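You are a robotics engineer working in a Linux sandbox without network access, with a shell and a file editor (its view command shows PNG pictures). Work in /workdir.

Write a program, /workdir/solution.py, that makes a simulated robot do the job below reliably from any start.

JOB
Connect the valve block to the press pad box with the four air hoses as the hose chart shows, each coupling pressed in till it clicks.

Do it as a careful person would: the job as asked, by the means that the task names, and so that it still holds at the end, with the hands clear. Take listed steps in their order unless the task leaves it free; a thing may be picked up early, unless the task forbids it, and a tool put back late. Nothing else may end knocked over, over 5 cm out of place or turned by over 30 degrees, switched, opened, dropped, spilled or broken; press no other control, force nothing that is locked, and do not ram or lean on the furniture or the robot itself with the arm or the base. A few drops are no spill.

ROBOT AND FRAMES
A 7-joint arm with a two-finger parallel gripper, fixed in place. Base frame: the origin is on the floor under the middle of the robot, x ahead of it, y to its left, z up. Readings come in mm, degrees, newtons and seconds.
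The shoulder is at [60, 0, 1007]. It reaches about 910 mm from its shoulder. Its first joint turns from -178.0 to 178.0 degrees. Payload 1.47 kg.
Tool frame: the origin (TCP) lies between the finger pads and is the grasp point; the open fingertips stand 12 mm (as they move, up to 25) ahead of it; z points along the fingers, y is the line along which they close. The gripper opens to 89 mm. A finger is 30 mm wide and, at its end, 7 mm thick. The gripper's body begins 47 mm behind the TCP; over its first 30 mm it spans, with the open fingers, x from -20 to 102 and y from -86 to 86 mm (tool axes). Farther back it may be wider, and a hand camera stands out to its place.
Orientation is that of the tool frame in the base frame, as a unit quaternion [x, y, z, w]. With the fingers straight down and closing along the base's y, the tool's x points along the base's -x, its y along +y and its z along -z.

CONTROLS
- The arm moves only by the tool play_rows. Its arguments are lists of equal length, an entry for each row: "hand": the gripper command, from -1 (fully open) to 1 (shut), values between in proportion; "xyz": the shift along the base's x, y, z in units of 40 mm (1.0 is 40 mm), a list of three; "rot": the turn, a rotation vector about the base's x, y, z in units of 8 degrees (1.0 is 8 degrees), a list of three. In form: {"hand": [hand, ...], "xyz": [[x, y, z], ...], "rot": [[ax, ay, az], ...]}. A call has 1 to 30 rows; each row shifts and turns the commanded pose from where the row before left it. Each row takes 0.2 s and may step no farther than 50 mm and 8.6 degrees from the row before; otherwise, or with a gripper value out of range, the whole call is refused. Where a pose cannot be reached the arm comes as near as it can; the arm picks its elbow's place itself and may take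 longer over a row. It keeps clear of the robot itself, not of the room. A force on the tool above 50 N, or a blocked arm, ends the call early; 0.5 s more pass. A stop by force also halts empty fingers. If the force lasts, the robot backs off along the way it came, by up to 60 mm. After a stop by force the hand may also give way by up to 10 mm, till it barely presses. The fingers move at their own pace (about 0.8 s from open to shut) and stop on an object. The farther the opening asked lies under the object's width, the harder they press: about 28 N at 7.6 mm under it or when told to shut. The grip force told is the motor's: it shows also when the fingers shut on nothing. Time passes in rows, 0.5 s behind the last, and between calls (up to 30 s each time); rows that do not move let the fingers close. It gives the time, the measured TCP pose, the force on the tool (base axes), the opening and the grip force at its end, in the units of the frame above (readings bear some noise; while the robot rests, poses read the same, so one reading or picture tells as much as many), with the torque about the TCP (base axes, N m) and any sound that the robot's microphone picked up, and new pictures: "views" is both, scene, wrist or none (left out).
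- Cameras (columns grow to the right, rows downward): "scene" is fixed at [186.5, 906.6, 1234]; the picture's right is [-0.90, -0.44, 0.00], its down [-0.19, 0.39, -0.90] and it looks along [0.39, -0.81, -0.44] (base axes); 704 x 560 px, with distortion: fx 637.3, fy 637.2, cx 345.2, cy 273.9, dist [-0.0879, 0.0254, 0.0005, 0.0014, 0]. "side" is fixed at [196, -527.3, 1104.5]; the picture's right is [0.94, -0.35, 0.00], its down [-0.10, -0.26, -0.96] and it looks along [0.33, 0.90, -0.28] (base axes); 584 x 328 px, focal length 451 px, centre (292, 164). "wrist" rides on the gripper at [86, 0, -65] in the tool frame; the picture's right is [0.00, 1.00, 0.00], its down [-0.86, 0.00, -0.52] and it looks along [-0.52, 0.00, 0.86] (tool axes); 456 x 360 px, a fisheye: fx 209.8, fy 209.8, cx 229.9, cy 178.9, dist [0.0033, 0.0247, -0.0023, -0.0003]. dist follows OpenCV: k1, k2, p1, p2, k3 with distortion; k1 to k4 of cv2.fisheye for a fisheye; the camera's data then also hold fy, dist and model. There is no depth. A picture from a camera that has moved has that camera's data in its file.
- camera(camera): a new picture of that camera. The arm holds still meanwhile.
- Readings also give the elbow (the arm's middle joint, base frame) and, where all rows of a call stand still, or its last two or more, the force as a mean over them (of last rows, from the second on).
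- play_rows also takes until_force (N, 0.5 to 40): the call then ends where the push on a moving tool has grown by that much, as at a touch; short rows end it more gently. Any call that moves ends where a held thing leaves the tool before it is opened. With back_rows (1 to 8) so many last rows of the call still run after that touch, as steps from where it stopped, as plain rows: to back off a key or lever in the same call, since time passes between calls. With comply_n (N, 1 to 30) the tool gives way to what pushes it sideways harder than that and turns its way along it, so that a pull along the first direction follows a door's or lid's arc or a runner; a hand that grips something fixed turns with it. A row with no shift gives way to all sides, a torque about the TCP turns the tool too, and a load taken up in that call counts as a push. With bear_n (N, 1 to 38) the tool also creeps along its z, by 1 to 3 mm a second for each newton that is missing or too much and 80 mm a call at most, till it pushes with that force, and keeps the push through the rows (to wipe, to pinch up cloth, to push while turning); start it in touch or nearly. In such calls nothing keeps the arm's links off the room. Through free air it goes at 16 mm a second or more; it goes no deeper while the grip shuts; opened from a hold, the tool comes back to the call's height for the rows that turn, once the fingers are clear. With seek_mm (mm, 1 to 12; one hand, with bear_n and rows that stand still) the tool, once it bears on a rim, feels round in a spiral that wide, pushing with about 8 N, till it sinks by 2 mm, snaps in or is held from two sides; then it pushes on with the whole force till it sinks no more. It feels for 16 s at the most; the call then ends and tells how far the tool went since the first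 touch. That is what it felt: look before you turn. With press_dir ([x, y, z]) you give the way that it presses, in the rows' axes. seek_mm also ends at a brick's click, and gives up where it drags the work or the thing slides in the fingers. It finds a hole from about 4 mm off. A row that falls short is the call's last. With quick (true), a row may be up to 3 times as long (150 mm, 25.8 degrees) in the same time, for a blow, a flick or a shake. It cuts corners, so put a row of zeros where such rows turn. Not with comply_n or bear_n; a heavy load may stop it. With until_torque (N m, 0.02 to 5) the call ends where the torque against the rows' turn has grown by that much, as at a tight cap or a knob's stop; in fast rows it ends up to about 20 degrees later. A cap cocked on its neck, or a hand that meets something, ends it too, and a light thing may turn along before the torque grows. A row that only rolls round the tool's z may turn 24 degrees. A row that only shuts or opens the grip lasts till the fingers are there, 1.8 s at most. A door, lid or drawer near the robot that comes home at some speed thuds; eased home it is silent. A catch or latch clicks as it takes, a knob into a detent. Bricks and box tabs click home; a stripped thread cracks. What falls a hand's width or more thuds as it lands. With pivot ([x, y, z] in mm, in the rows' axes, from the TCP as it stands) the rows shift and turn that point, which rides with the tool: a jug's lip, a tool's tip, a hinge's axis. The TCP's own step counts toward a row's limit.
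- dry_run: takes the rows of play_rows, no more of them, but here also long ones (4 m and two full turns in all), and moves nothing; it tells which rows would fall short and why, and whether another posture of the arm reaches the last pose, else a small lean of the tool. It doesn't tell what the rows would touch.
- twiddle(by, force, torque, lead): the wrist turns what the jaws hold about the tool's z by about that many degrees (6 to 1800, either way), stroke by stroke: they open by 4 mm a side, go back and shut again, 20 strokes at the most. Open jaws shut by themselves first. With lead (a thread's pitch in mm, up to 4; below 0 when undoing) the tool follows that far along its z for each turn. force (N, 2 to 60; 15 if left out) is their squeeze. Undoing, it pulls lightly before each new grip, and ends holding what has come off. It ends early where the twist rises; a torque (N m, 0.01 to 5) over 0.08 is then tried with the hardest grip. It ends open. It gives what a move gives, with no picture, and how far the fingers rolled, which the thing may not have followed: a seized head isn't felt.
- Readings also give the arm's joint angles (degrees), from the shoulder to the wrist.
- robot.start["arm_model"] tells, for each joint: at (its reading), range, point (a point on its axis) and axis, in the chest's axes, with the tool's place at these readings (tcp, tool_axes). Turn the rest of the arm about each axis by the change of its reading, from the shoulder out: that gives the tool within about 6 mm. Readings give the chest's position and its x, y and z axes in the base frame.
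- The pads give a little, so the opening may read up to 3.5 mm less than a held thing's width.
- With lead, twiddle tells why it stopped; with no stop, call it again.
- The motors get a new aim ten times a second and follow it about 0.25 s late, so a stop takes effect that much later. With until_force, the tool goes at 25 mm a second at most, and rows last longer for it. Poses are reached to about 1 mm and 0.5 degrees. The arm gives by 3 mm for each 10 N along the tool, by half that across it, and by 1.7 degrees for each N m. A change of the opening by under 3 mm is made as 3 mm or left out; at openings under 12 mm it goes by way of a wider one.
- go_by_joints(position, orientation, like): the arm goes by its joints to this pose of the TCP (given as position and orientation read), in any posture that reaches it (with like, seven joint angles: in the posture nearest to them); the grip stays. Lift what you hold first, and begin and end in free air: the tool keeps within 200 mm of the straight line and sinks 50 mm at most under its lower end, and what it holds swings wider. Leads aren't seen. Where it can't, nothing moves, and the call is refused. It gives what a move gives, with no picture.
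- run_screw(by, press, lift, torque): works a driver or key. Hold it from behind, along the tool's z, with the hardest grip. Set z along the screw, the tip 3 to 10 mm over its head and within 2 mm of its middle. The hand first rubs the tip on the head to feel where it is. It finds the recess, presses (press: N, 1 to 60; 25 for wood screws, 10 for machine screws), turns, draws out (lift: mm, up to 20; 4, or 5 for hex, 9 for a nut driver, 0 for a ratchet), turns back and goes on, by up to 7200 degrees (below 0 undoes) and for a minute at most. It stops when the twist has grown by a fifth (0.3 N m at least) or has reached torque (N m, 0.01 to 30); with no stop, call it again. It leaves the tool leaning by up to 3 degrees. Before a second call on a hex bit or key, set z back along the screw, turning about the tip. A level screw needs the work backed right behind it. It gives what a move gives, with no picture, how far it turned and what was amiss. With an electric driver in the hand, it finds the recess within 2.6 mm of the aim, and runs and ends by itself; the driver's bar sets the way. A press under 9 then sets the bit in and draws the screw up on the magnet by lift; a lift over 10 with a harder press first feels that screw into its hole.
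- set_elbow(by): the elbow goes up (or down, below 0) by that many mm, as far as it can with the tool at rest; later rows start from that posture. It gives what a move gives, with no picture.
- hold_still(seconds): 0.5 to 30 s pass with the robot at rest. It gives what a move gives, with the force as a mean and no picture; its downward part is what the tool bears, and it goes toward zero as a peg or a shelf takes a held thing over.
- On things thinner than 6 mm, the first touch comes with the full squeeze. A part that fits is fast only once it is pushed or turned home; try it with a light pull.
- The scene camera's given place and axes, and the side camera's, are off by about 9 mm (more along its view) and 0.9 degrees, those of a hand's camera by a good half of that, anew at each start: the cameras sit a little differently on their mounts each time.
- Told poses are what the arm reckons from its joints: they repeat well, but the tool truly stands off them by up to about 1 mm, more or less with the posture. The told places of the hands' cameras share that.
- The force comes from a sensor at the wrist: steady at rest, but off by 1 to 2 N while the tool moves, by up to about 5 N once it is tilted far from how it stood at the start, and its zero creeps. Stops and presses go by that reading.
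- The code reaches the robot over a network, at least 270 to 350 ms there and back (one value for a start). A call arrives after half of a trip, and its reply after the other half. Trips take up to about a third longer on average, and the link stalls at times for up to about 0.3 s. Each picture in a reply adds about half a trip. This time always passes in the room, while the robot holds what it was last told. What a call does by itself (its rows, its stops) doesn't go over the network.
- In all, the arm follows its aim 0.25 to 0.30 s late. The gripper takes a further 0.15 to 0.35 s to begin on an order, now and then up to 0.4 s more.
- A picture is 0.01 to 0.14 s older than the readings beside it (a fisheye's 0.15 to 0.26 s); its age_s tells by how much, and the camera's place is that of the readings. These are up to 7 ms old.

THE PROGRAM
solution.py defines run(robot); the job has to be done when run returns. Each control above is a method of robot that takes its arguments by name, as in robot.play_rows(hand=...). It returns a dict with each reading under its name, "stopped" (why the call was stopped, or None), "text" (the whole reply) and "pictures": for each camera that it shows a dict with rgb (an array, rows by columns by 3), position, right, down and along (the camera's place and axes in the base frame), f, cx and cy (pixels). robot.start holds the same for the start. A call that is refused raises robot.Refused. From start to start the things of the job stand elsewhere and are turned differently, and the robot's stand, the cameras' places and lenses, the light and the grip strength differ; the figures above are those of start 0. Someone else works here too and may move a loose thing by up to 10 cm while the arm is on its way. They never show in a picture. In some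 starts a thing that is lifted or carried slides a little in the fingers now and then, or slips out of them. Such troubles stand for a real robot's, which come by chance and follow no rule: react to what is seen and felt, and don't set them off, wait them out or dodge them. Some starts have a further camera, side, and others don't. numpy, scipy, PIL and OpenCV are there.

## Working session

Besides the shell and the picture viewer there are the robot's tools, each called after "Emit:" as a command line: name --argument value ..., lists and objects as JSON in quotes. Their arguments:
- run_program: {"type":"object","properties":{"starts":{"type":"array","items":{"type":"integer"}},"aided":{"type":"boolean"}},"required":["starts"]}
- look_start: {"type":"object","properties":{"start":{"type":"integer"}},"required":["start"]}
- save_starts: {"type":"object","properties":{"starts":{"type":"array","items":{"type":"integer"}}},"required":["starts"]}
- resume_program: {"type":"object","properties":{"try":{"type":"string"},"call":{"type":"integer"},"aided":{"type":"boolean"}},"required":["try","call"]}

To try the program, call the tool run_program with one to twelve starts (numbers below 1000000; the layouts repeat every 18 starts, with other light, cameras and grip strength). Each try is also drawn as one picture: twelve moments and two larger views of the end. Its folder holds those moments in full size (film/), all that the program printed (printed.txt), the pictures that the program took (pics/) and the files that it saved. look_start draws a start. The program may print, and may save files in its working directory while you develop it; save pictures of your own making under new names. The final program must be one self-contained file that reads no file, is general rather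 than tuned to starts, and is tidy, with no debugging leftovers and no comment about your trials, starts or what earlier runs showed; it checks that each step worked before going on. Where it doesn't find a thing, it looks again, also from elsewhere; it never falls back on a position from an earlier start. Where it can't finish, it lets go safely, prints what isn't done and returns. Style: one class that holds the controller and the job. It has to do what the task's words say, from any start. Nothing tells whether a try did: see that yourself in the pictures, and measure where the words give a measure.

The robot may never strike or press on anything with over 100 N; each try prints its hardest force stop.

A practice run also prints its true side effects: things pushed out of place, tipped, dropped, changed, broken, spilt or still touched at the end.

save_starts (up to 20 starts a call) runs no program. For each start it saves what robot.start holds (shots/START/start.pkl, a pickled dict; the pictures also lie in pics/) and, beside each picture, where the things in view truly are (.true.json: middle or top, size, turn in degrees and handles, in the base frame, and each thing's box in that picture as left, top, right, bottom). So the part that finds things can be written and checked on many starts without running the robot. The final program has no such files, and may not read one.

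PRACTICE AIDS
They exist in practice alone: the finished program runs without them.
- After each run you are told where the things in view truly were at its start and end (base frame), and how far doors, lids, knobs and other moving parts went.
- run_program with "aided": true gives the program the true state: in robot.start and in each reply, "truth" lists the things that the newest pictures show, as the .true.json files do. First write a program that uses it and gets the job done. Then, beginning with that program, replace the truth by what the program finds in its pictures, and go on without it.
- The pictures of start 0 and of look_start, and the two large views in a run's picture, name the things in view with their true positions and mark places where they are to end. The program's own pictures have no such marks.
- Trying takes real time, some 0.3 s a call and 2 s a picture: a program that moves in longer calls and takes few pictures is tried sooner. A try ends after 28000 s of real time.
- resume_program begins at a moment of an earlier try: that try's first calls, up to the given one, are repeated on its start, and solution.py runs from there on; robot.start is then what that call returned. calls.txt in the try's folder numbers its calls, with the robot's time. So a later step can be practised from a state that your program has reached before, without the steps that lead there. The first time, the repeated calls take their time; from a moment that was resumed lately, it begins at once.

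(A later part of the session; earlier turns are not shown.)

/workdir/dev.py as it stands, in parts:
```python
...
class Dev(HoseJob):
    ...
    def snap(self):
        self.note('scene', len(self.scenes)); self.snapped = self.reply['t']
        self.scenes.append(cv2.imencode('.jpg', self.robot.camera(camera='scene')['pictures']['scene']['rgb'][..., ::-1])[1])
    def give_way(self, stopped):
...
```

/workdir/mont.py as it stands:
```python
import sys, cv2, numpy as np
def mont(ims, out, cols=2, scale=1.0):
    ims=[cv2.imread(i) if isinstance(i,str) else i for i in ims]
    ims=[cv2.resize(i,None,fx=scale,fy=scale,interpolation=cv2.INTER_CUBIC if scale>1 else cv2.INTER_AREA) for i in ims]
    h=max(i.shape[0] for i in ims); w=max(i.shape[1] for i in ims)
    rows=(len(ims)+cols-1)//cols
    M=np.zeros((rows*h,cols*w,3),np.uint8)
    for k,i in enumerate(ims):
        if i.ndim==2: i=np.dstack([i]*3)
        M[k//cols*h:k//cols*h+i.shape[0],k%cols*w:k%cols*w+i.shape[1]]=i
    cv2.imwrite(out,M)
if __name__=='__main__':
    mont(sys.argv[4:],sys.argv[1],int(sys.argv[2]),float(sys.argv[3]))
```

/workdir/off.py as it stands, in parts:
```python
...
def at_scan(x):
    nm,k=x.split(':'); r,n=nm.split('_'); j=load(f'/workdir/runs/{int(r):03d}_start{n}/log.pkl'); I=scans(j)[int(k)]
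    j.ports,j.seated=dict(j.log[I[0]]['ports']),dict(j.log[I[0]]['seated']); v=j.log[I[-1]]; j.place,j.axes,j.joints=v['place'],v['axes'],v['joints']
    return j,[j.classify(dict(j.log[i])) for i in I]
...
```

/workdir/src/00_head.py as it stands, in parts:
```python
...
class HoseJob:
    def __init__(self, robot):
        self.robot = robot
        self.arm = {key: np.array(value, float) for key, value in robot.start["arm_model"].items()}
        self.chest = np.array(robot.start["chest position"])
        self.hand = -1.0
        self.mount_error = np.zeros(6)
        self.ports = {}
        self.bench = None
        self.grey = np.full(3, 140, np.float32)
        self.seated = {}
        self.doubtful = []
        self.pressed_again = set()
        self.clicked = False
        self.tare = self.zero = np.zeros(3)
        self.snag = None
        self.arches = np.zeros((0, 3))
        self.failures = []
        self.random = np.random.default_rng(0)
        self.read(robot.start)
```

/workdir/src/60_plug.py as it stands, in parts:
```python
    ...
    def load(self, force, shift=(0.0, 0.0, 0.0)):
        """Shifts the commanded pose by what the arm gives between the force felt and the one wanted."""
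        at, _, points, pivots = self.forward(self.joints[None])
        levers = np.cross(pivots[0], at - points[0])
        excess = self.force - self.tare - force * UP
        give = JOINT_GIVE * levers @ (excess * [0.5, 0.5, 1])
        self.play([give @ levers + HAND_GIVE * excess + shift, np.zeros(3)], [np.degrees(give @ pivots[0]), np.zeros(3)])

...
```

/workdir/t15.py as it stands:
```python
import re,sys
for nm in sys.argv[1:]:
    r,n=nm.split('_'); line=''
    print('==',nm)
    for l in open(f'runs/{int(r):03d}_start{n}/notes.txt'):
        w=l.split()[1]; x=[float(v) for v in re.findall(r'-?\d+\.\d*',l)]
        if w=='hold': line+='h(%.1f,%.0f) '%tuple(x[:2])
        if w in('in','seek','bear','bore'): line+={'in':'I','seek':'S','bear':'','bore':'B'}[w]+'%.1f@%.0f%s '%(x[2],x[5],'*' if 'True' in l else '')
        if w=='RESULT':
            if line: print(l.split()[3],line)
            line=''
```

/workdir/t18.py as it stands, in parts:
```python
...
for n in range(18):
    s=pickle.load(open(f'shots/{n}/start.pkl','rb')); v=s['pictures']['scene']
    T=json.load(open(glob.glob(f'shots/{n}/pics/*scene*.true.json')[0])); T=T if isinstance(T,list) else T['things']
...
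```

Emit:
run_program --starts '[0,1,2,3,4,6,7,9,10]' --aided true

```text
start 0: the program ran to its end; ended at 2004 s after 764 calls; force stops 0; side effects: none; picture: runs/016_start0/film.png
truly, at the start (base frame, mm): red air hose middle [509.0, 481.0, 740.0]; red coupling middle [432.0, 359.0, 738.0], turned -26.0 degrees; red coupling middle [466.0, 345.0, 739.0], turned -23.0 degrees; blue air hose middle [543.0, -34.0, 735.0]; blue coupling middle [469.0, 95.0, 738.0], turned 35.0 degrees; blue coupling middle [509.0, 108.0, 739.0], turned -55.0 degrees; yellow air hose middle [516.0, 431.0, 735.0]; yellow coupling middle [528.0, 286.0, 738.0], turned -169.0 degrees; yellow coupling middle [567.0, 292.0, 738.0], turned -168.0 degrees; black air hose middle [557.0, 62.0, 739.0]; black coupling middle [559.0, 206.0, 739.0], turned -77.0 degrees; black coupling middle [578.0, 205.0, 738.0], turned 177.0 degrees
truly, at the end (base frame, mm): red air hose middle [650.0, 348.0, 861.0]; red coupling middle [617.0, 521.0, 781.0], turned -24.0 degrees; red coupling middle [640.0, 175.0, 781.0], turned 9.0 degrees; blue air hose middle [682.0, 362.0, 881.0]; blue coupling middle [634.0, 241.0, 781.0], turned 81.0 degrees; blue coupling middle [621.0, 471.0, 782.0], turned 15.0 degrees; yellow air hose middle [686.0, 233.0, 842.0]; yellow coupling middle [626.0, 419.0, 781.0], turned 120.0 degrees; yellow coupling middle [652.0, 43.0, 781.0], turned -173.0 degrees; black air hose middle [663.0, 295.0, 869.0]; black coupling middle [630.0, 368.0, 781.0], turned 14.0 degrees; black coupling middle [592.0, 351.0, 750.0], turned -8.0 degrees; press pad box middle [690.0, 146.0, 755.0], turned -85.0 degrees; valve block middle [653.0, 448.0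, 756.0], turned -85.0 degrees; hose chart middle [852.0, 296.0, 866.0], turned -85.0 degrees
7 clicked 7 true; TOE 3 WAIST 1 2 tug! tug tug! tug! tug tug tug tug 4 HEEL 260

start 1: the program ran to its end; ended at 2003 s after 782 calls; force stops 0; side effects: none; picture: runs/016_start1/film.png
truly, at the start (base frame, mm): red air hose middle [539.0, 320.0, 743.0]; red coupling middle [488.0, 180.0, 746.0], turned 168.0 degrees; red coupling middle [533.0, 175.0, 746.0], turned 167.0 degrees; blue air hose middle [592.0, -166.0, 742.0]; blue coupling middle [530.0, -30.0, 746.0], turned -166.0 degrees; blue coupling middle [597.0, -17.0, 746.0], turned 4.0 degrees; yellow air hose middle [586.0, 309.0, 744.0]; yellow coupling middle [599.0, 165.0, 746.0], turned 6.0 degrees; yellow coupling middle [619.0, 167.0, 746.0], turned -177.0 degrees; black air hose middle [599.0, -50.0, 743.0]; black coupling middle [553.0, 88.0, 746.0], turned 17.0 degrees; black coupling middle [596.0, 99.0, 746.0], turned -178.0 degrees
truly, at the end (base frame, mm): red air hose middle [661.0, 206.0, 821.0]; red coupling middle [681.0, 359.0, 789.0], turned 128.0 degrees; red coupling middle [662.0, 22.0, 789.0], turned -179.0 degrees; blue air hose middle [657.0, 194.0, 891.0]; blue coupling middle [660.0, 88.0, 789.0], turned -2.0 degrees; blue coupling middle [680.0, 308.0, 789.0], turned 36.0 degrees; yellow air hose middle [638.0, 294.0, 758.0]; yellow coupling middle [637.0, 149.0, 756.0], turned 147.0 degrees; yellow coupling middle [654.0, 158.0, 747.0], turned 105.0 degrees; black air hose middle [708.0, 80.0, 911.0]; black coupling middle [664.0, -44.0, 789.0], turned 77.0 degrees; black coupling middle [678.0, 206.0, 789.0], turned 5.0 degrees; valve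 block middle [709.0, 282.0, 764.0], turned -91.0 degrees; press pad box middle [711.0, -10.0, 763.0], turned -88.0 degrees; hose chart middle [896.0, 128.0, 863.0], turned -88.0 degrees
6 clicked 5 true; 4 BALL HEEL 2 WAIST tug tug! tug! tug 1 tug! tug! tug! tug! 254

start 2: the program ran to its end; ended at 1700 s after 643 calls; force stops 0; side effects: none; picture: runs/016_start2/film.png
truly, at the start (base frame, mm): red air hose middle [509.0, 290.0, 731.0]; red coupling middle [478.0, 145.0, 735.0], turned 150.0 degrees; red coupling middle [544.0, 142.0, 735.0], turned 14.0 degrees; blue air hose middle [487.0, -78.0, 731.0]; blue coupling middle [440.0, 61.0, 735.0], turned 12.0 degrees; blue coupling middle [518.0, 75.0, 735.0], turned 11.0 degrees; yellow air hose middle [633.0, 345.0, 731.0]; yellow coupling middle [617.0, 201.0, 735.0], turned 167.0 degrees; yellow coupling middle [638.0, 196.0, 735.0], turned 169.0 degrees; black air hose middle [581.0, -105.0, 731.0]; black coupling middle [557.0, 41.0, 735.0], turned 146.0 degrees; black coupling middle [601.0, 42.0, 735.0], turned 165.0 degrees
truly, at the end (base frame, mm): red air hose middle [702.0, 114.0, 895.0]; red coupling middle [710.0, 283.0, 779.0], turned 132.0 degrees; red coupling middle [653.0, -48.0, 779.0], turned -177.0 degrees; blue air hose middle [611.0, 102.0, 815.0]; blue coupling middle [411.0, 67.0, 717.0], turned 51.0 degrees; blue coupling middle [704.0, 230.0, 779.0], turned 8.0 degrees; yellow air hose middle [479.0, 217.0, 651.0]; yellow coupling middle [475.0, 257.0, 427.0], turned -98.0 degrees; yellow coupling middle [626.0, 101.0, 735.0], turned -129.0 degrees; black air hose middle [700.0, 2.0, 909.0]; black coupling middle [650.0, -117.0, 779.0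], turned 42.0 degrees; black coupling middle [693.0, 124.0, 779.0], turned 2.0 degrees; valve block middle [732.0, 200.0, 754.0], turned -96.0 degrees; press pad box middle [701.0, -85.0, 753.0], turned -93.0 degrees; hose chart middle [893.0, 38.0, 860.0], turned -95.0 degrees
5 clicked 5 true; 4 BALL WAIST tug! tug! tug 1 2 tug! HEEL! HEEL! tug! tug! tug 233

start 3: the program ran to its end; ended at 2087 s after 816 calls; force stops 0; side effects: none; picture: runs/016_start3/film.png
truly, at the start (base frame, mm): red air hose middle [346.0, 580.0, 736.0]; red coupling middle [289.0, 443.0, 736.0], turned 164.0 degrees; red coupling middle [334.0, 433.0, 736.0], turned 178.0 degrees; blue air hose middle [411.0, 165.0, 732.0]; blue coupling middle [344.0, 298.0, 736.0], turned 145.0 degrees; blue coupling middle [385.0, 312.0, 736.0], turned 29.0 degrees; yellow air hose middle [388.0, 622.0, 733.0]; yellow coupling middle [408.0, 476.0, 737.0], turned -100.0 degrees; yellow coupling middle [459.0, 488.0, 736.0], turned 144.0 degrees; black air hose middle [478.0, 107.0, 734.0]; black coupling middle [401.0, 227.0, 736.0], turned -163.0 degrees; black coupling middle [458.0, 261.0, 736.0], turned -175.0 degrees; press pad box middle [591.0, 292.0, 754.0], turned -75.0 degrees; valve block middle [538.0, 573.0, 755.0], turned -74.0 degrees
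truly, at the end (base frame, mm): red air hose middle [540.0, 469.0, 874.0]; red coupling middle [485.0, 641.0, 781.0], turned -167.0 degrees; red coupling middle [534.0, 312.0, 781.0], turned 176.0 degrees; blue air hose middle [559.0, 472.0, 874.0]; blue coupling middle [515.0, 379.0, 781.0], turned 90.0 degrees; blue coupling middle [501.0, 589.0, 781.0], turned 35.0 degrees; yellow air hose middle [580.0, 379.0, 879.0]; yellow coupling middle [516.0, 538.0, 781.0], turned 168.0 degrees; yellow coupling middle [571.0, 178.0, 782.0], turned -159.0 degrees; black air hose middle [578.0, 400.0, 899.0]; black coupling middle [552.0, 245.0, 781.0], turned 65.0 degrees; black coupling middle [530.0, 487.0, 781.0], turned 24.0 degrees; valve block middle [538.0, 572.0, 755.0], turned -74.0 degrees
8 clicked 8 true; TOE tug! tug! tug tug 3 4 BALL 2 HEEL tug tug 1 WAIST 263

start 4: the program ran to its end; ended at 1934 s after 767 calls; force stops 0; side effects: wj blue hose a on the floor; wj blue hose b on the floor; picture: runs/016_start4/film.png
truly, at the start (base frame, mm): red air hose middle [452.0, 394.0, 729.0]; red coupling middle [476.0, 247.0, 732.0], turned -50.0 degrees; red coupling middle [516.0, 264.0, 732.0], turned 21.0 degrees; blue air hose middle [539.0, -113.0, 730.0]; blue coupling middle [460.0, 9.0, 732.0], turned 21.0 degrees; blue coupling middle [489.0, 26.0, 732.0], turned 6.0 degrees; yellow air hose middle [443.0, 304.0, 726.0]; yellow coupling middle [499.0, 168.0, 732.0], turned -145.0 degrees; yellow coupling middle [537.0, 190.0, 731.0], turned -149.0 degrees; black air hose middle [578.0, -63.0, 727.0]; black coupling middle [550.0, 73.0, 732.0], turned -10.0 degrees; black coupling middle [584.0, 89.0, 732.0], turned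 177.0 degrees; press pad box middle [720.0, 25.0, 749.0], turned -86.0 degrees; valve block middle [689.0, 311.0, 750.0], turned -85.0 degrees
truly, at the end (base frame, mm): red air hose middle [684.0, 219.0, 850.0]; red coupling middle [652.0, 385.0, 775.0], turned -153.0 degrees; red coupling middle [670.0, 55.0, 774.0], turned -99.0 degrees; blue air hose middle [247.0, -44.0, 50.0]; blue coupling middle [389.0, -46.0, 2.0], turned 174.0 degrees; blue coupling middle [377.0, -22.0, 4.0], turned -172.0 degrees; yellow air hose middle [689.0, 104.0, 884.0]; yellow coupling middle [661.0, 282.0, 775.0], turned 144.0 degrees; yellow coupling middle [678.0, -78.0, 775.0], turned 173.0 degrees; black air hose middle [701.0, 122.0, 903.0]; black coupling middle [674.0, -12.0, 775.0], turned 61.0 degrees; black coupling middle [666.0, 231.0, 775.0], turned 10.0 degrees; press pad box middle [720.0, 25.0, 749.0], turned -86.0 degrees
6 clicked 6 true; 4 BALL TOE tug 3 tug WAIST! tug 1 WAIST tug 252

start 6: the program ran to its end; ended at 2499 s after 1075 calls; force stops 1, the hardest at 59 N; side effects: none; picture: runs/016_start6/film.png
truly, at the start (base frame, mm): red air hose middle [416.0, 357.0, 734.0]; red coupling middle [415.0, 212.0, 732.0], turned -171.0 degrees; red coupling middle [446.0, 214.0, 732.0], turned -160.0 degrees; blue air hose middle [571.0, -64.0, 730.0]; blue coupling middle [467.0, 46.0, 732.0], turned 40.0 degrees; blue coupling middle [514.0, 69.0, 732.0], turned -33.0 degrees; yellow air hose middle [420.0, 391.0, 731.0]; yellow coupling middle [513.0, 280.0, 734.0], turned -81.0 degrees; yellow coupling middle [529.0, 297.0, 732.0], turned -123.0 degrees; black air hose middle [585.0, 20.0, 728.0]; black coupling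 middle [534.0, 154.0, 732.0], turned 14.0 degrees; black coupling middle [579.0, 171.0, 732.0], turned -177.0 degrees; press pad box middle [701.0, 65.0, 749.0], turned -82.0 degrees
truly, at the end (base frame, mm): red air hose middle [626.0, 349.0, 776.0]; red coupling middle [549.0, 456.0, 739.0], turned -52.0 degrees; red coupling middle [496.0, 409.0, 734.0], turned -7.0 degrees; blue air hose middle [658.0, 267.0, 907.0]; blue coupling middle [640.0, 159.0, 775.0], turned 73.0 degrees; blue coupling middle [613.0, 362.0, 775.0], turned 19.0 degrees; yellow air hose middle [623.0, 242.0, 815.0]; yellow coupling middle [622.0, 311.0, 775.0], turned 38.0 degrees; yellow coupling middle [529.0, 81.0, 747.0], turned 127.0 degrees; black air hose middle [683.0, 148.0, 901.0]; black coupling middle [658.0, 26.0, 775.0], turned 62.0 degrees; black coupling middle [632.0, 260.0, 775.0], turned 19.0 degrees; press pad box middle [701.0, 65.0, 749.0], turned -82.0 degrees; valve block middle [647.0, 342.0, 750.0], turned -79.0 degrees; hose chart middle [855.0, 223.0, 860.0], turned -82.0 degrees
5 clicked 5 true; 4 BALL 3 2 tug! tug! tug HEEL 3 tug TOE! TOE! TOE! 267

start 7: the program ran to its end; ended at 1527 s after 662 calls; force stops 0; side effects: wj yellow hose is still touched; picture: runs/016_start7/film.png
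truly, at the start (base frame, mm): red air hose middle [477.0, 358.0, 737.0]; red coupling middle [396.0, 238.0, 737.0], turned 164.0 degrees; red coupling middle [442.0, 217.0, 737.0], turned 168.0 degrees; blue air hose middle [422.0, -146.0, 732.0]; blue coupling middle [427.0, 1.0, 737.0], turned -7.0 degrees; blue coupling middle [471.0, -7.0, 737.0], turned -5.0 degrees; yellow air hose middle [476.0, 425.0, 733.0]; yellow coupling middle [495.0, 279.0, 739.0], turned -32.0 degrees; yellow coupling middle [542.0, 294.0, 737.0], turned 131.0 degrees; black air hose middle [510.0, -62.0, 733.0]; black coupling middle [482.0, 87.0, 737.0], turned -179.0 degrees; black coupling middle [572.0, 76.0, 737.0], turned 157.0 degrees; press pad box middle [659.0, 60.0, 754.0], turned -85.0 degrees; valve block middle [635.0, 326.0, 755.0], turned -82.0 degrees; hose chart middle [822.0, 209.0, 859.0], turned -85.0 degrees
truly, at the end (base frame, mm): red air hose middle [576.0, 216.0, 844.0]; red coupling middle [610.0, 88.0, 779.0], turned -18.0 degrees; red coupling middle [595.0, 395.0, 779.0], turned -55.0 degrees; blue air hose middle [575.0, 208.0, 862.0]; blue coupling middle [605.0, 153.0, 779.0], turned 71.0 degrees; blue coupling middle [603.0, 346.0, 779.0], turned 10.0 degrees; yellow air hose middle [554.0, 118.0, 838.0]; yellow coupling middle [610.0, 296.0, 779.0], turned 150.0 degrees; yellow coupling middle [620.0, -41.0, 779.0], turned 176.0 degrees; black air hose middle [588.0, 156.0, 798.0]; black coupling middle [617.0, 246.0, 779.0], turned 9.0 degrees; black coupling middle [586.0, 287.0, 740.0], turned 0.0 degrees; press pad box middle [659.0, 60.0, 754.0], turned -85.0 degrees; valve block middle [635.0, 326.0, 755.0], turned -82.0 degrees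; hose chart middle [822.0, 209.0, 859.0], turned -85.0 degrees
lution.py", line 1261, in scan
    r = super().scan(*a, **k); self.snap()
  File "solution.py", line 1118, in scan
    self.get_clear()
    ~~~~~~~~~~~~~~^^
  File "solution.py", line 849, in get_clear
    raise RuntimeError("a hose is caught on the hand")
RuntimeError: a hose is caught on the hand

7 clicked 7 true; TOE 3 2 HEEL WAIST 1 4 tug! tug 234

start 9: the program ran to its end; ended at 1660 s after 694 calls; force stops 0; side effects: none; picture: runs/016_start9/film.png
truly, at the start (base frame, mm): red air hose middle [360.0, 437.0, 729.0]; red coupling middle [414.0, 304.0, 733.0], turned -79.0 degrees; red coupling middle [435.0, 313.0, 731.0], turned 18.0 degrees; blue air hose middle [555.0, -24.0, 727.0]; blue coupling middle [464.0, 96.0, 731.0], turned -155.0 degrees; blue coupling middle [503.0, 111.0, 731.0], turned 38.0 degrees; yellow air hose middle [482.0, 466.0, 727.0]; yellow coupling middle [514.0, 324.0, 731.0], turned -168.0 degrees; yellow coupling middle [550.0, 334.0, 731.0], turned -173.0 degrees; black air hose middle [578.0, 115.0, 727.0]; black coupling middle [500.0, 239.0, 731.0], turned 173.0 degrees; black coupling middle [540.0, 257.0, 731.0], turned -171.0 degrees; valve block middle [629.0, 442.0, 750.0], turned -77.0 degrees
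truly, at the end (base frame, mm): red air hose middle [623.0, 349.0, 872.0]; red coupling middle [582.0, 512.0, 775.0], turned 57.0 degrees; red coupling middle [644.0, 197.0, 775.0], turned 18.0 degrees; blue air hose middle [647.0, 350.0, 889.0]; blue coupling middle [626.0, 261.0, 775.0], turned 79.0 degrees; blue coupling middle [594.0, 460.0, 775.0], turned 24.0 degrees; yellow air hose middle [650.0, 245.0, 890.0]; yellow coupling middle [606.0, 410.0, 775.0], turned 142.0 degrees; yellow coupling middle [679.0, 66.0, 775.0], turned -165.0 degrees; black air hose middle [652.0, 272.0, 906.0]; black coupling middle [662.0, 131.0, 775.0], turned 72.0 degrees; black coupling middle [617.0, 360.0, 775.0], turned 21.0 degrees; press pad box middle [699.0, 176.0, 749.0], turned -75.0 degrees
8 clicked 8 true; TOE 3 4 BALL 2 tug! tug! tug HEEL WAIST 1 256

start 10: the program ran to its end; ended at 2235 s after 842 calls; force stops 0; side effects: none; picture: runs/016_start10/film.png
truly, at the start (base frame, mm): red air hose middle [517.0, 332.0, 725.0]; red coupling middle [464.0, 194.0, 732.0], turned 153.0 degrees; red coupling middle [545.0, 181.0, 731.0], turned -178.0 degrees; blue air hose middle [476.0, -87.0, 727.0]; blue coupling middle [478.0, 60.0, 731.0], turned 70.0 degrees; blue coupling middle [521.0, 55.0, 731.0], turned -5.0 degrees; yellow air hose middle [617.0, 329.0, 728.0]; yellow coupling middle [627.0, 191.0, 731.0], turned -9.0 degrees; yellow coupling middle [568.0, 185.0, 731.0], turned -9.0 degrees; black air hose middle [501.0, -208.0, 728.0]; black coupling middle [589.0, -93.0, 732.0], turned -158.0 degrees; black coupling middle [571.0, -83.0, 731.0], turned -14.0 degrees
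truly, at the end (base frame, mm): red air hose middle [495.0, 46.0, 729.0]; red coupling middle [405.0, 94.0, 511.0], turned -117.0 degrees; red coupling middle [638.0, -47.0, 775.0], turned 170.0 degrees; blue air hose middle [745.0, 92.0, 838.0]; blue coupling middle [656.0, 19.0, 775.0], turned 81.0 degrees; blue coupling middle [738.0, 216.0, 775.0], turned -7.0 degrees; yellow air hose middle [681.0, -11.0, 856.0]; yellow coupling middle [604.0, -179.0, 775.0], turned 176.0 degrees; yellow coupling middle [723.0, 165.0, 775.0], turned 168.0 degrees; black air hose middle [486.0, -134.0, 728.0]; black coupling middle [571.0, -15.0, 732.0], turned -53.0 degrees; black coupling middle [556.0, -8.0, 732.0], turned 164.0 degrees; press pad box middle [677.0, -93.0, 749.0], turned -105.0 degrees; hose chart middle [881.0, -8.0, 848.0], turned -105.0 degrees; valve block middle [760.0, 182.0, 750.0], turned -107.0 degrees
5 clicked 5 true; TOE 3 3 2 HEEL WAIST tug tug tug tug tug tug 4! tug! tug 252
```

```bash
cd /workdir && cp -r src old/src16 && cat > scenes.py <<'EOF'
"""scenes.py [wWIDTH] [nCOLS] RUN_START idx|all ...: scene pictures cropped to the bench"""
import sys,pickle,cv2,numpy as np
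from mont import mont
ims=[];cols=4;W=450
for x in sys.argv[1:]:
    if x[0]=='w': W=int(x[1:]); continue
    if x[0]=='n': cols=int(x[1:]); continue
    if '_' in x:
        r,n=x.split('_'); L=pickle.load(open(f'runs/{int(r):03d}_start{n}/log.pkl','rb')); S=L['scenes']; nm=x
        v=L.get('scene_cam') or pickle.load(open(f'shots/{n}/start.pkl','rb'))['pictures']['scene']; a=np.radians(L['facing']); c,s=np.cos(a),np.sin(a)
        P=np.r_[L['middle'][:2],L['bench']]+np.array([(250,330,0),(250,-380,0),(-80,300,0),(-80,-300,0),(0,150,250),(0,-200,250)])@np.array([(c,s,0),(s,-c,0),(0,0,1)])
        Q=(P-v['position'])@np.array([v['right'],v['down'],v['along']]).T; px=Q[:,:2]/Q[:,2:]*v['f']+[v['cx'],v['cy']]
        m=(px.min(0)+px.max(0))/2; k=W/max(np.ptp(px,axis=0)*[1,1.25]); continue
    for i in (range(len(S)) if x=='all' else [int(x)]):
        im=cv2.warpAffine(cv2.imdecode(S[i],1),np.array([[k,0,W/2-k*m[0]],[0,k,W*.4-k*m[1]]]),(W,int(W*.8)),flags=cv2.INTER_CUBIC); cv2.putText(im,f'{nm}:{i}',(2,14),0,.55,(0,255,0),2); ims.append(im)
mont(ims,'v/a.png',cols)
EOF
python t15.py 16_0 16_1 16_2 16_3 16_4 16_6 16_7 16_9 16_10 | awk '{n=gsub(/I[0-9]/,"&"); if($1=="=="||n!=1||$0!~/\* $/||NF>17) print}' | sed -E 's/ B?([-0-9.]+@-?[0-9]+\*?) B?\1/ \1/g' | cut -c1-260; grep -c "" runs/016_start0/notes.txt;  grep "option\|RESULT\|scene\|gap\|wiggled\|HELD" runs/016_start0/notes.txt | sed 's/  */ /g' | sed -n '52,110p' | grep -v "\] gap 1[45]"
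```

```text
== 16_0
== 16_1
tug 6.9@0 6.7@19 6.5@21 6.5@24 3.9@24 B3.0@28 0.5@1 -1.7@6 -1.9@18 -2.0@25 -1.8@30 -1.9@33 -1.9@39 -2.0@42 B-1.9@42 
== 16_2
== 16_3
TOE h(0.7,-7) I10.5@6 10.5@6 B10.4@11 I7.8@6 7.8@6 6.9@9 4.4@8 3.3@13 3.1@18 1.5@17 1.3@24 -4.5@20* 
== 16_4
== 16_6
BALL h(0.7,1) I11.3@6 11.3@6 B11.2@12 I11.7@7 11.7@7 B11.4@11 I8.4@6 8.4@6 7.6@9 5.3@10 5.0@14 4.9@18 5.1@18 5.1@24 4.0@26 B4.0@28 5.2@1 4.9@6 3.3@16 0.3@18* 
3 h(0.7,4) I8.9@5 8.9@5 7.9@10 7.7@12 4.8@11 4.8@17 4.1@21 4.2@23 1.2@24 B-0.1@28 5.5@1 5.2@7 4.8@18 4.7@24 4.4@28 4.3@34 4.3@38 4.2@40 B4.1@42 
2 6.9@1 6.8@17 6.4@22 6.3@23 5.8@26 B5.7@31 6.0@1 5.7@7 4.6@17 4.5@24 4.3@29 4.3@34 4.2@38 4.1@40 B4.1@41 h(0.4,1) I9.7@5 9.7@5 8.7@9 7.9@13 7.2@13 4.9@16 3.0@18 2.7@24 0.9@24 3.6@1 3.3@9 2.9@16 2.6@24 -1.3@22* 
tug 5.8@-0 4.8@17 4.5@20 4.4@24 3.2@25 B2.6@29 -0.3@2 -0.6@8 -0.5@17 -0.6@24 -0.7@29 -0.7@34 -0.7@38 -0.8@41 B-0.1@1 
3 h(-0.5,-2) I11.7@7 11.7@7 B11.6@10 I11.7@4 11.7@4 B11.7@13 I9.3@6 9.3@6 8.2@9 7.8@12 4.9@10 4.7@18 3.9@20 3.8@23 -1.6@20* 
== 16_7
== 16_9
WAIST h(0.7,3) I9.5@5 9.5@5 8.3@9 5.7@11 4.7@13 4.7@17 2.6@18 2.2@23 -4.1@20 1.1@3 0.9@8 -0.2@16* 
== 16_10
3 h(-5.0,9) I-1.8@5 -1.8@5 -1.8@5 -1.8@5 0.0@1 -6.6@0 
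2 h(0.1,0) I9.7@6 9.7@6 8.8@10 5.8@10 5.1@13 4.8@18 3.3@19 3.2@24 -0.1@24 4.0@1 3.7@8 3.5@17 3.4@24 -0.8@24* 
338
[1274|82] gap 0.0 [ 1.1 -0.6 1.4]
[1279|82] RESULT blue tug False
[1329|86] scene 11
[1329|86] option blue 0.69 [281. -2. -7.] [-0.9 -0.3 -0.2] None
[1362|86] gap 5.2 [ 1.6 -0.5 0.5]
[1379|86] RESULT blue tug True
[1427|90] scene 12
[1427|90] option blue 0.71 [277. -12. -3.] [-0.9 -0.3 -0.1] None
[1459|90] gap 5.2 [ 1.8 -0.4 0.5]
[1476|90] RESULT blue tug True
[1526|94] scene 13
[1526|94] option blue 0.75 [257. 105. 8.] [-1. 0.2 0. ] 0.5
[1526|94] option black 0.64 [31. 53. 8.] [ 0.2 1. -0. ] 4.9
[1564|94] gap 5.7 [-0.2 -4.5 3.2]
[1568|94] scene 14
[1568|94] HELD BACK [-35.4 62.8 125. ] [ 1. 1.6 -1.2] stopped in row 4: the force on the tool changed by as much as was aske
[1571|94] HELD BACK [-20.5 57. 125.9] [ 1.8 3.8 -1.6] stopped in row 2: the force on the tool changed by as much as was aske
[1576|94] HELD BACK [-23.6 59.9 77.9] [ 2. -0.6 3.4] stopped in row 5: the force on the tool changed by as much as was aske
[1584|94] RESULT black tug True
[1636|98] scene 15
[1636|98] option blue 0.75 [256. 105. 8.] [-1. 0.2 0. ] 0.5
[1636|98] option black 0.64 [32. 53. 7.] [ 0.2 1. -0. ] 3.9
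[1673|98] gap 5.2 [ 1.8 -0.6 1. ]
[1689|98] RESULT black tug True
[1737|102] scene 16
[1737|102] option blue 0.75 [242. 105. 8.] [-1. 0.1 -0. ] 0.5
[1737|102] option black 0.82 [86. 44. 7.] [-0. 1. -0.] 1.0
[1848|108] RESULT black 4 True
[1895|112] scene 17
[1895|112] option blue 0.77 [238. 109. 8.] [-1. 0.1 0. ] 0.5
[1895|112] option black 0.59 [27. 39. 7.] [-0.1 1. -0.3] 2.5
[2003|118] RESULT blue HEEL True
```

```bash
cd /workdir && python scenes.py w380 n5 16_0 5 7 10 13 14 16_1 5 7 10 11 14 16_2 3 6 7 8 13
```

```text
(no output)
```

View /workdir/v/a.png

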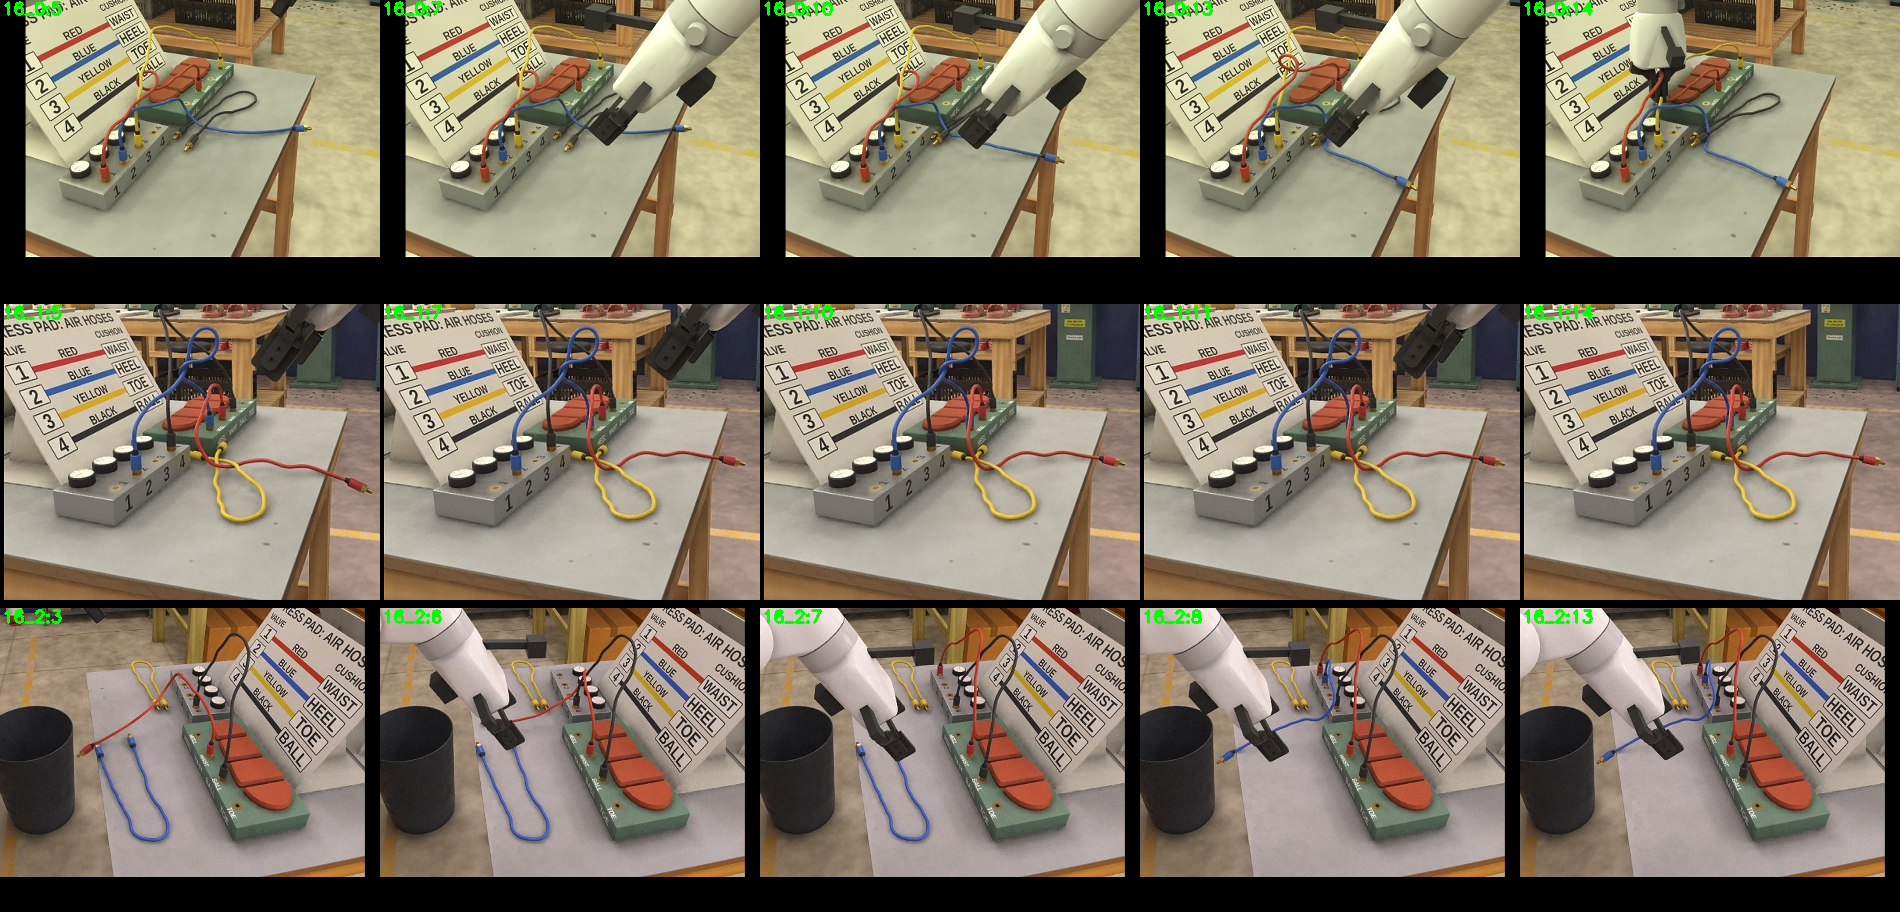

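```bash
cd /workdir
cat > nt.sh <<'EOF'
# nt.sh RUN START [from to]: condensed notes
grep -v "  bear\|  option\|  spot\|\] down\|\] gap 1[45]\|  bore\|  in \|\] hold" /workdir/runs/0$1_start$2/notes.txt | grep -v "box.*\[ *-\?[01]\.[0-9]\? \+-\?[01]\.[0-9]\? \+-\?0\. *\]" | awk -F'[][|]' -v a=${3:-0} -v b=${4:-99999} '$2>=a&&$2<=b' | sed -E 's/stopped in row [0-9]+://; s/the force on the tool changed by.*/F/; s/ +/ /g; s/(gap [0-9.]+).*/\1/; s/(wiggled [^]]*\]).*/\1/; s/([0-9]{2})\.[0-9]?/\1/g; s/HELD BACK/HB/; s/RESULT /=/; s/scene /#/; /#/!s/^\[[0-9|]+\] //' | cut -c1-${W:-110} | awk '{printf "%s%s", $0, (/^=/ ? "\n" : "; ")}'
EOF
sh nt.sh 16 2 450 1700; echo; sh nt.sh 16 6 400; python scenes.py w380 n5 16_4 1 2 3 5 7 16_6 3 5 8 12 15 16_10 6 7 9 12 14
```

```text
refused [-12 6.6 6.1 156 -3.1 -27 0.3]; =red WAIST True
[582|42] #3; gap 0.0; =red tug False
[679|46] #4; gap 0.0; =red tug False
[767|50] #5; wiggled [-1.2 0.4 7.1]; gap 5.2; =red tug True
[866|54] #6; pick red 0.81 [214 72 6.2] [-0.9 0.3 -0.1] 158 0 8.5 0.2 0.9 28 0.0; =red 1 True
[1018|64] #7; pick blue 0.79 [160 6.5 8.1] [0. 1. 0.] 158 0 6.7 0.6 0.0 28 0.0; =blue 2 True
[1168|74] #8; gap 0.0; =blue tug False
[1257|78] #9; not there 0.2724582797172763; =blue HEEL False
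[1339|85] #10; not there 0.25230168174115686; =blue HEEL False
[1424|92] #11; [1469|96] #12; gap 0.0; =blue tug False
[1552|100] #13; gap 0.0; =blue tug False
[1638|104] #14; gap 5.2; =blue tug True

[444|32] #2; pick yellow 0.91 [103 87 11] [ 0.6 -0.8 0.2] 158 0 5.2 1.8 15 28 -6.5; =yellow 3 True
box 1 1 [1 0 0 0] 3.0 [ 0. -2.1 0. ]; SEAT 3 False 0.74 [-3.4 0.6 4.2] False; [652|44] #3; box 1 1 [1 0 0 0] 3.0 [0.2 2.5 0. ]; refused [ 6.9 -24 5.8 131 2.5 72 -16]; box 1 2 [1 0 0 0] 3.0 [-0.1 -2.2 0. ]; SEAT 3 False 0.74 [-3.9 -0.6 4.6] False; [784|50] #4; pick blue 0.82 [147 -87 7.9] [-0.6 0.8 0. ] 158 0 6.7 0.6 0.3 28 0.0; =blue 2 True
[974|62] #5; [1018|66] #6; gap 0.0; =blue tug False
[1101|70] #7; SEAT BALL True 0.66 [-1.5 1.3 2.5] False; [1144|74] #8; STOPPED the force on the tool passed its limit at 59 N (the readings are from after the stop); the commanded p; [1269|80] #9; [1315|84] #10; gap 0.0; =blue tug False
[1399|88] #11; [1443|92] #12; wiggled [-1.4 0.3 5.4]; gap 5.2; =blue tug True
[1539|96] #13; pick blue 0.83 [208 20 7.5] [-1. -0.1 -0. ] 165 0 6.7 1.2 0.7 24 0.0; refused [ 40 15 -20 156 6.7 -41 5.3]; =blue HEEL True
[1699|106] #14; pick yellow 0.7 [ 0.5 117 45] [-0.2 0.1 -1. ] 140 15 11 5.4 14 20 0.0; [1762|109] #15; HB [ 86 119 118] [ 2.2 2.4 -2.5] F; =yellow 3 True
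[1898|120] #16; gap 13; [1944|120] #17; HB [129 -4. 38] [-0.3 0.7 0.1] F; =yellow tug True
[1999|124] #18; pick yellow 0.91 [ 89 -14 8.7] [-0.5 -0.7 -0.5] 158 30 11 0.4 0.0 28 0.0; [2059|127] #19; HB [ 106 -162 124] [-0.4 2. -1.4] F; HB [ 177 -160 124] [ 1.2 4.4 -1.9] F; HB [ 173 -164 122 ] [ 0.5 3.6 -1.8] F; HB [ 172 -158 147 ] [ 0.6 3.7 -2. ] F; HB [ 157 -164 157 ] [ 0.1 3.8 -2.2] F; [2084|127] #20; HB [ 155 -153 176] [ 0.1 3.5 -2.3] F; HB [ 153 -155 184] [ 0.2 3.6 -2.5] F; put down 15; HB [ 161 -145 197] [ 0.9 3.7 -2.9] F; =yellow TOE False
[2166|131] #21; pick yellow 0.88 [155 -87 8.4] [-0.1 -0.8 -0.6] 158 0 11 0.1 0.0 28 0.0; [2223|134] #22; HB [ 118 -188 123] [-0.2 3. -1.4] F; HB [ 112 -192 123 ] [-0.3 3.5 -1.6] F; HB [ 140 -184 119] [ 0.3 4.5 -1.8] F; HB [ 145 -183 117] [-0.1 3.1 -1.3] F; HB [ 131 -188 116] [-0.4 3.7 -1.8] F; [2246|134] #23; HB [ 132 -177 160] [-0.1 4.7 -2.9] F; HB [ 124 -181 166] [-0.1 3.6 -2.2] F; HB [ 117 -191 148] [ 0. 3.9 -2. ] F; HB [ 118 -180 186 ] [ 0. 4.4 -2.9] F; [2271|134] #24; HB [ 148 -172 185] [ 0.6 3.8 -3.2] F; put down 15; HB [ 153 -162 195] [ 0.7 3.7 -3.1] F; =yellow TOE False
[2306|134] #25; HB [194 -96 242] [ 0.7 1.7 -2.4] F; HEARD thud; [2365|138] #26; pick yellow 0.9 [178 -23 11 ] [-0.7 0.2 -0.7] 158 0 11 0.4 0.1 28 0.0; [2429|141] #27; HB [ 121 -189 126] [-0.5 2.2 -1. ] F; HB [ 116 -200 127] [-0.2 4.7 -2.1] F; HB [ 142 -189 123] [ 0. 4. -1.6] F; HB [ 146 -189 122] [ 0.4 3.6 -1.7] F; HB [ 132 -196 122] [ 0.2 3.9 -1.3] F; HB [ 132 -185 161] [-0.2 3.5 -1.8] F; [2453|141] #28; HB [ 126 -189 168 ] [ 0. 3.8 -2.1] F; HB [ 119 -195 150 ] [-0.2 3.6 -1.8] F; HB [ 119 -183 186] [ 0.3 3.5 -2.7] F; HB [ 148 -174 180 ] [ 0.6 4.2 -2.4] F; [2473|141] #29; HB [ 146 -172 186] [ 0.3 3.8 -2.3] F; put down 15; HB [ 157 -160 206] [ 0.5 3.6 -2.7] F;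 =yellow TOE False
```

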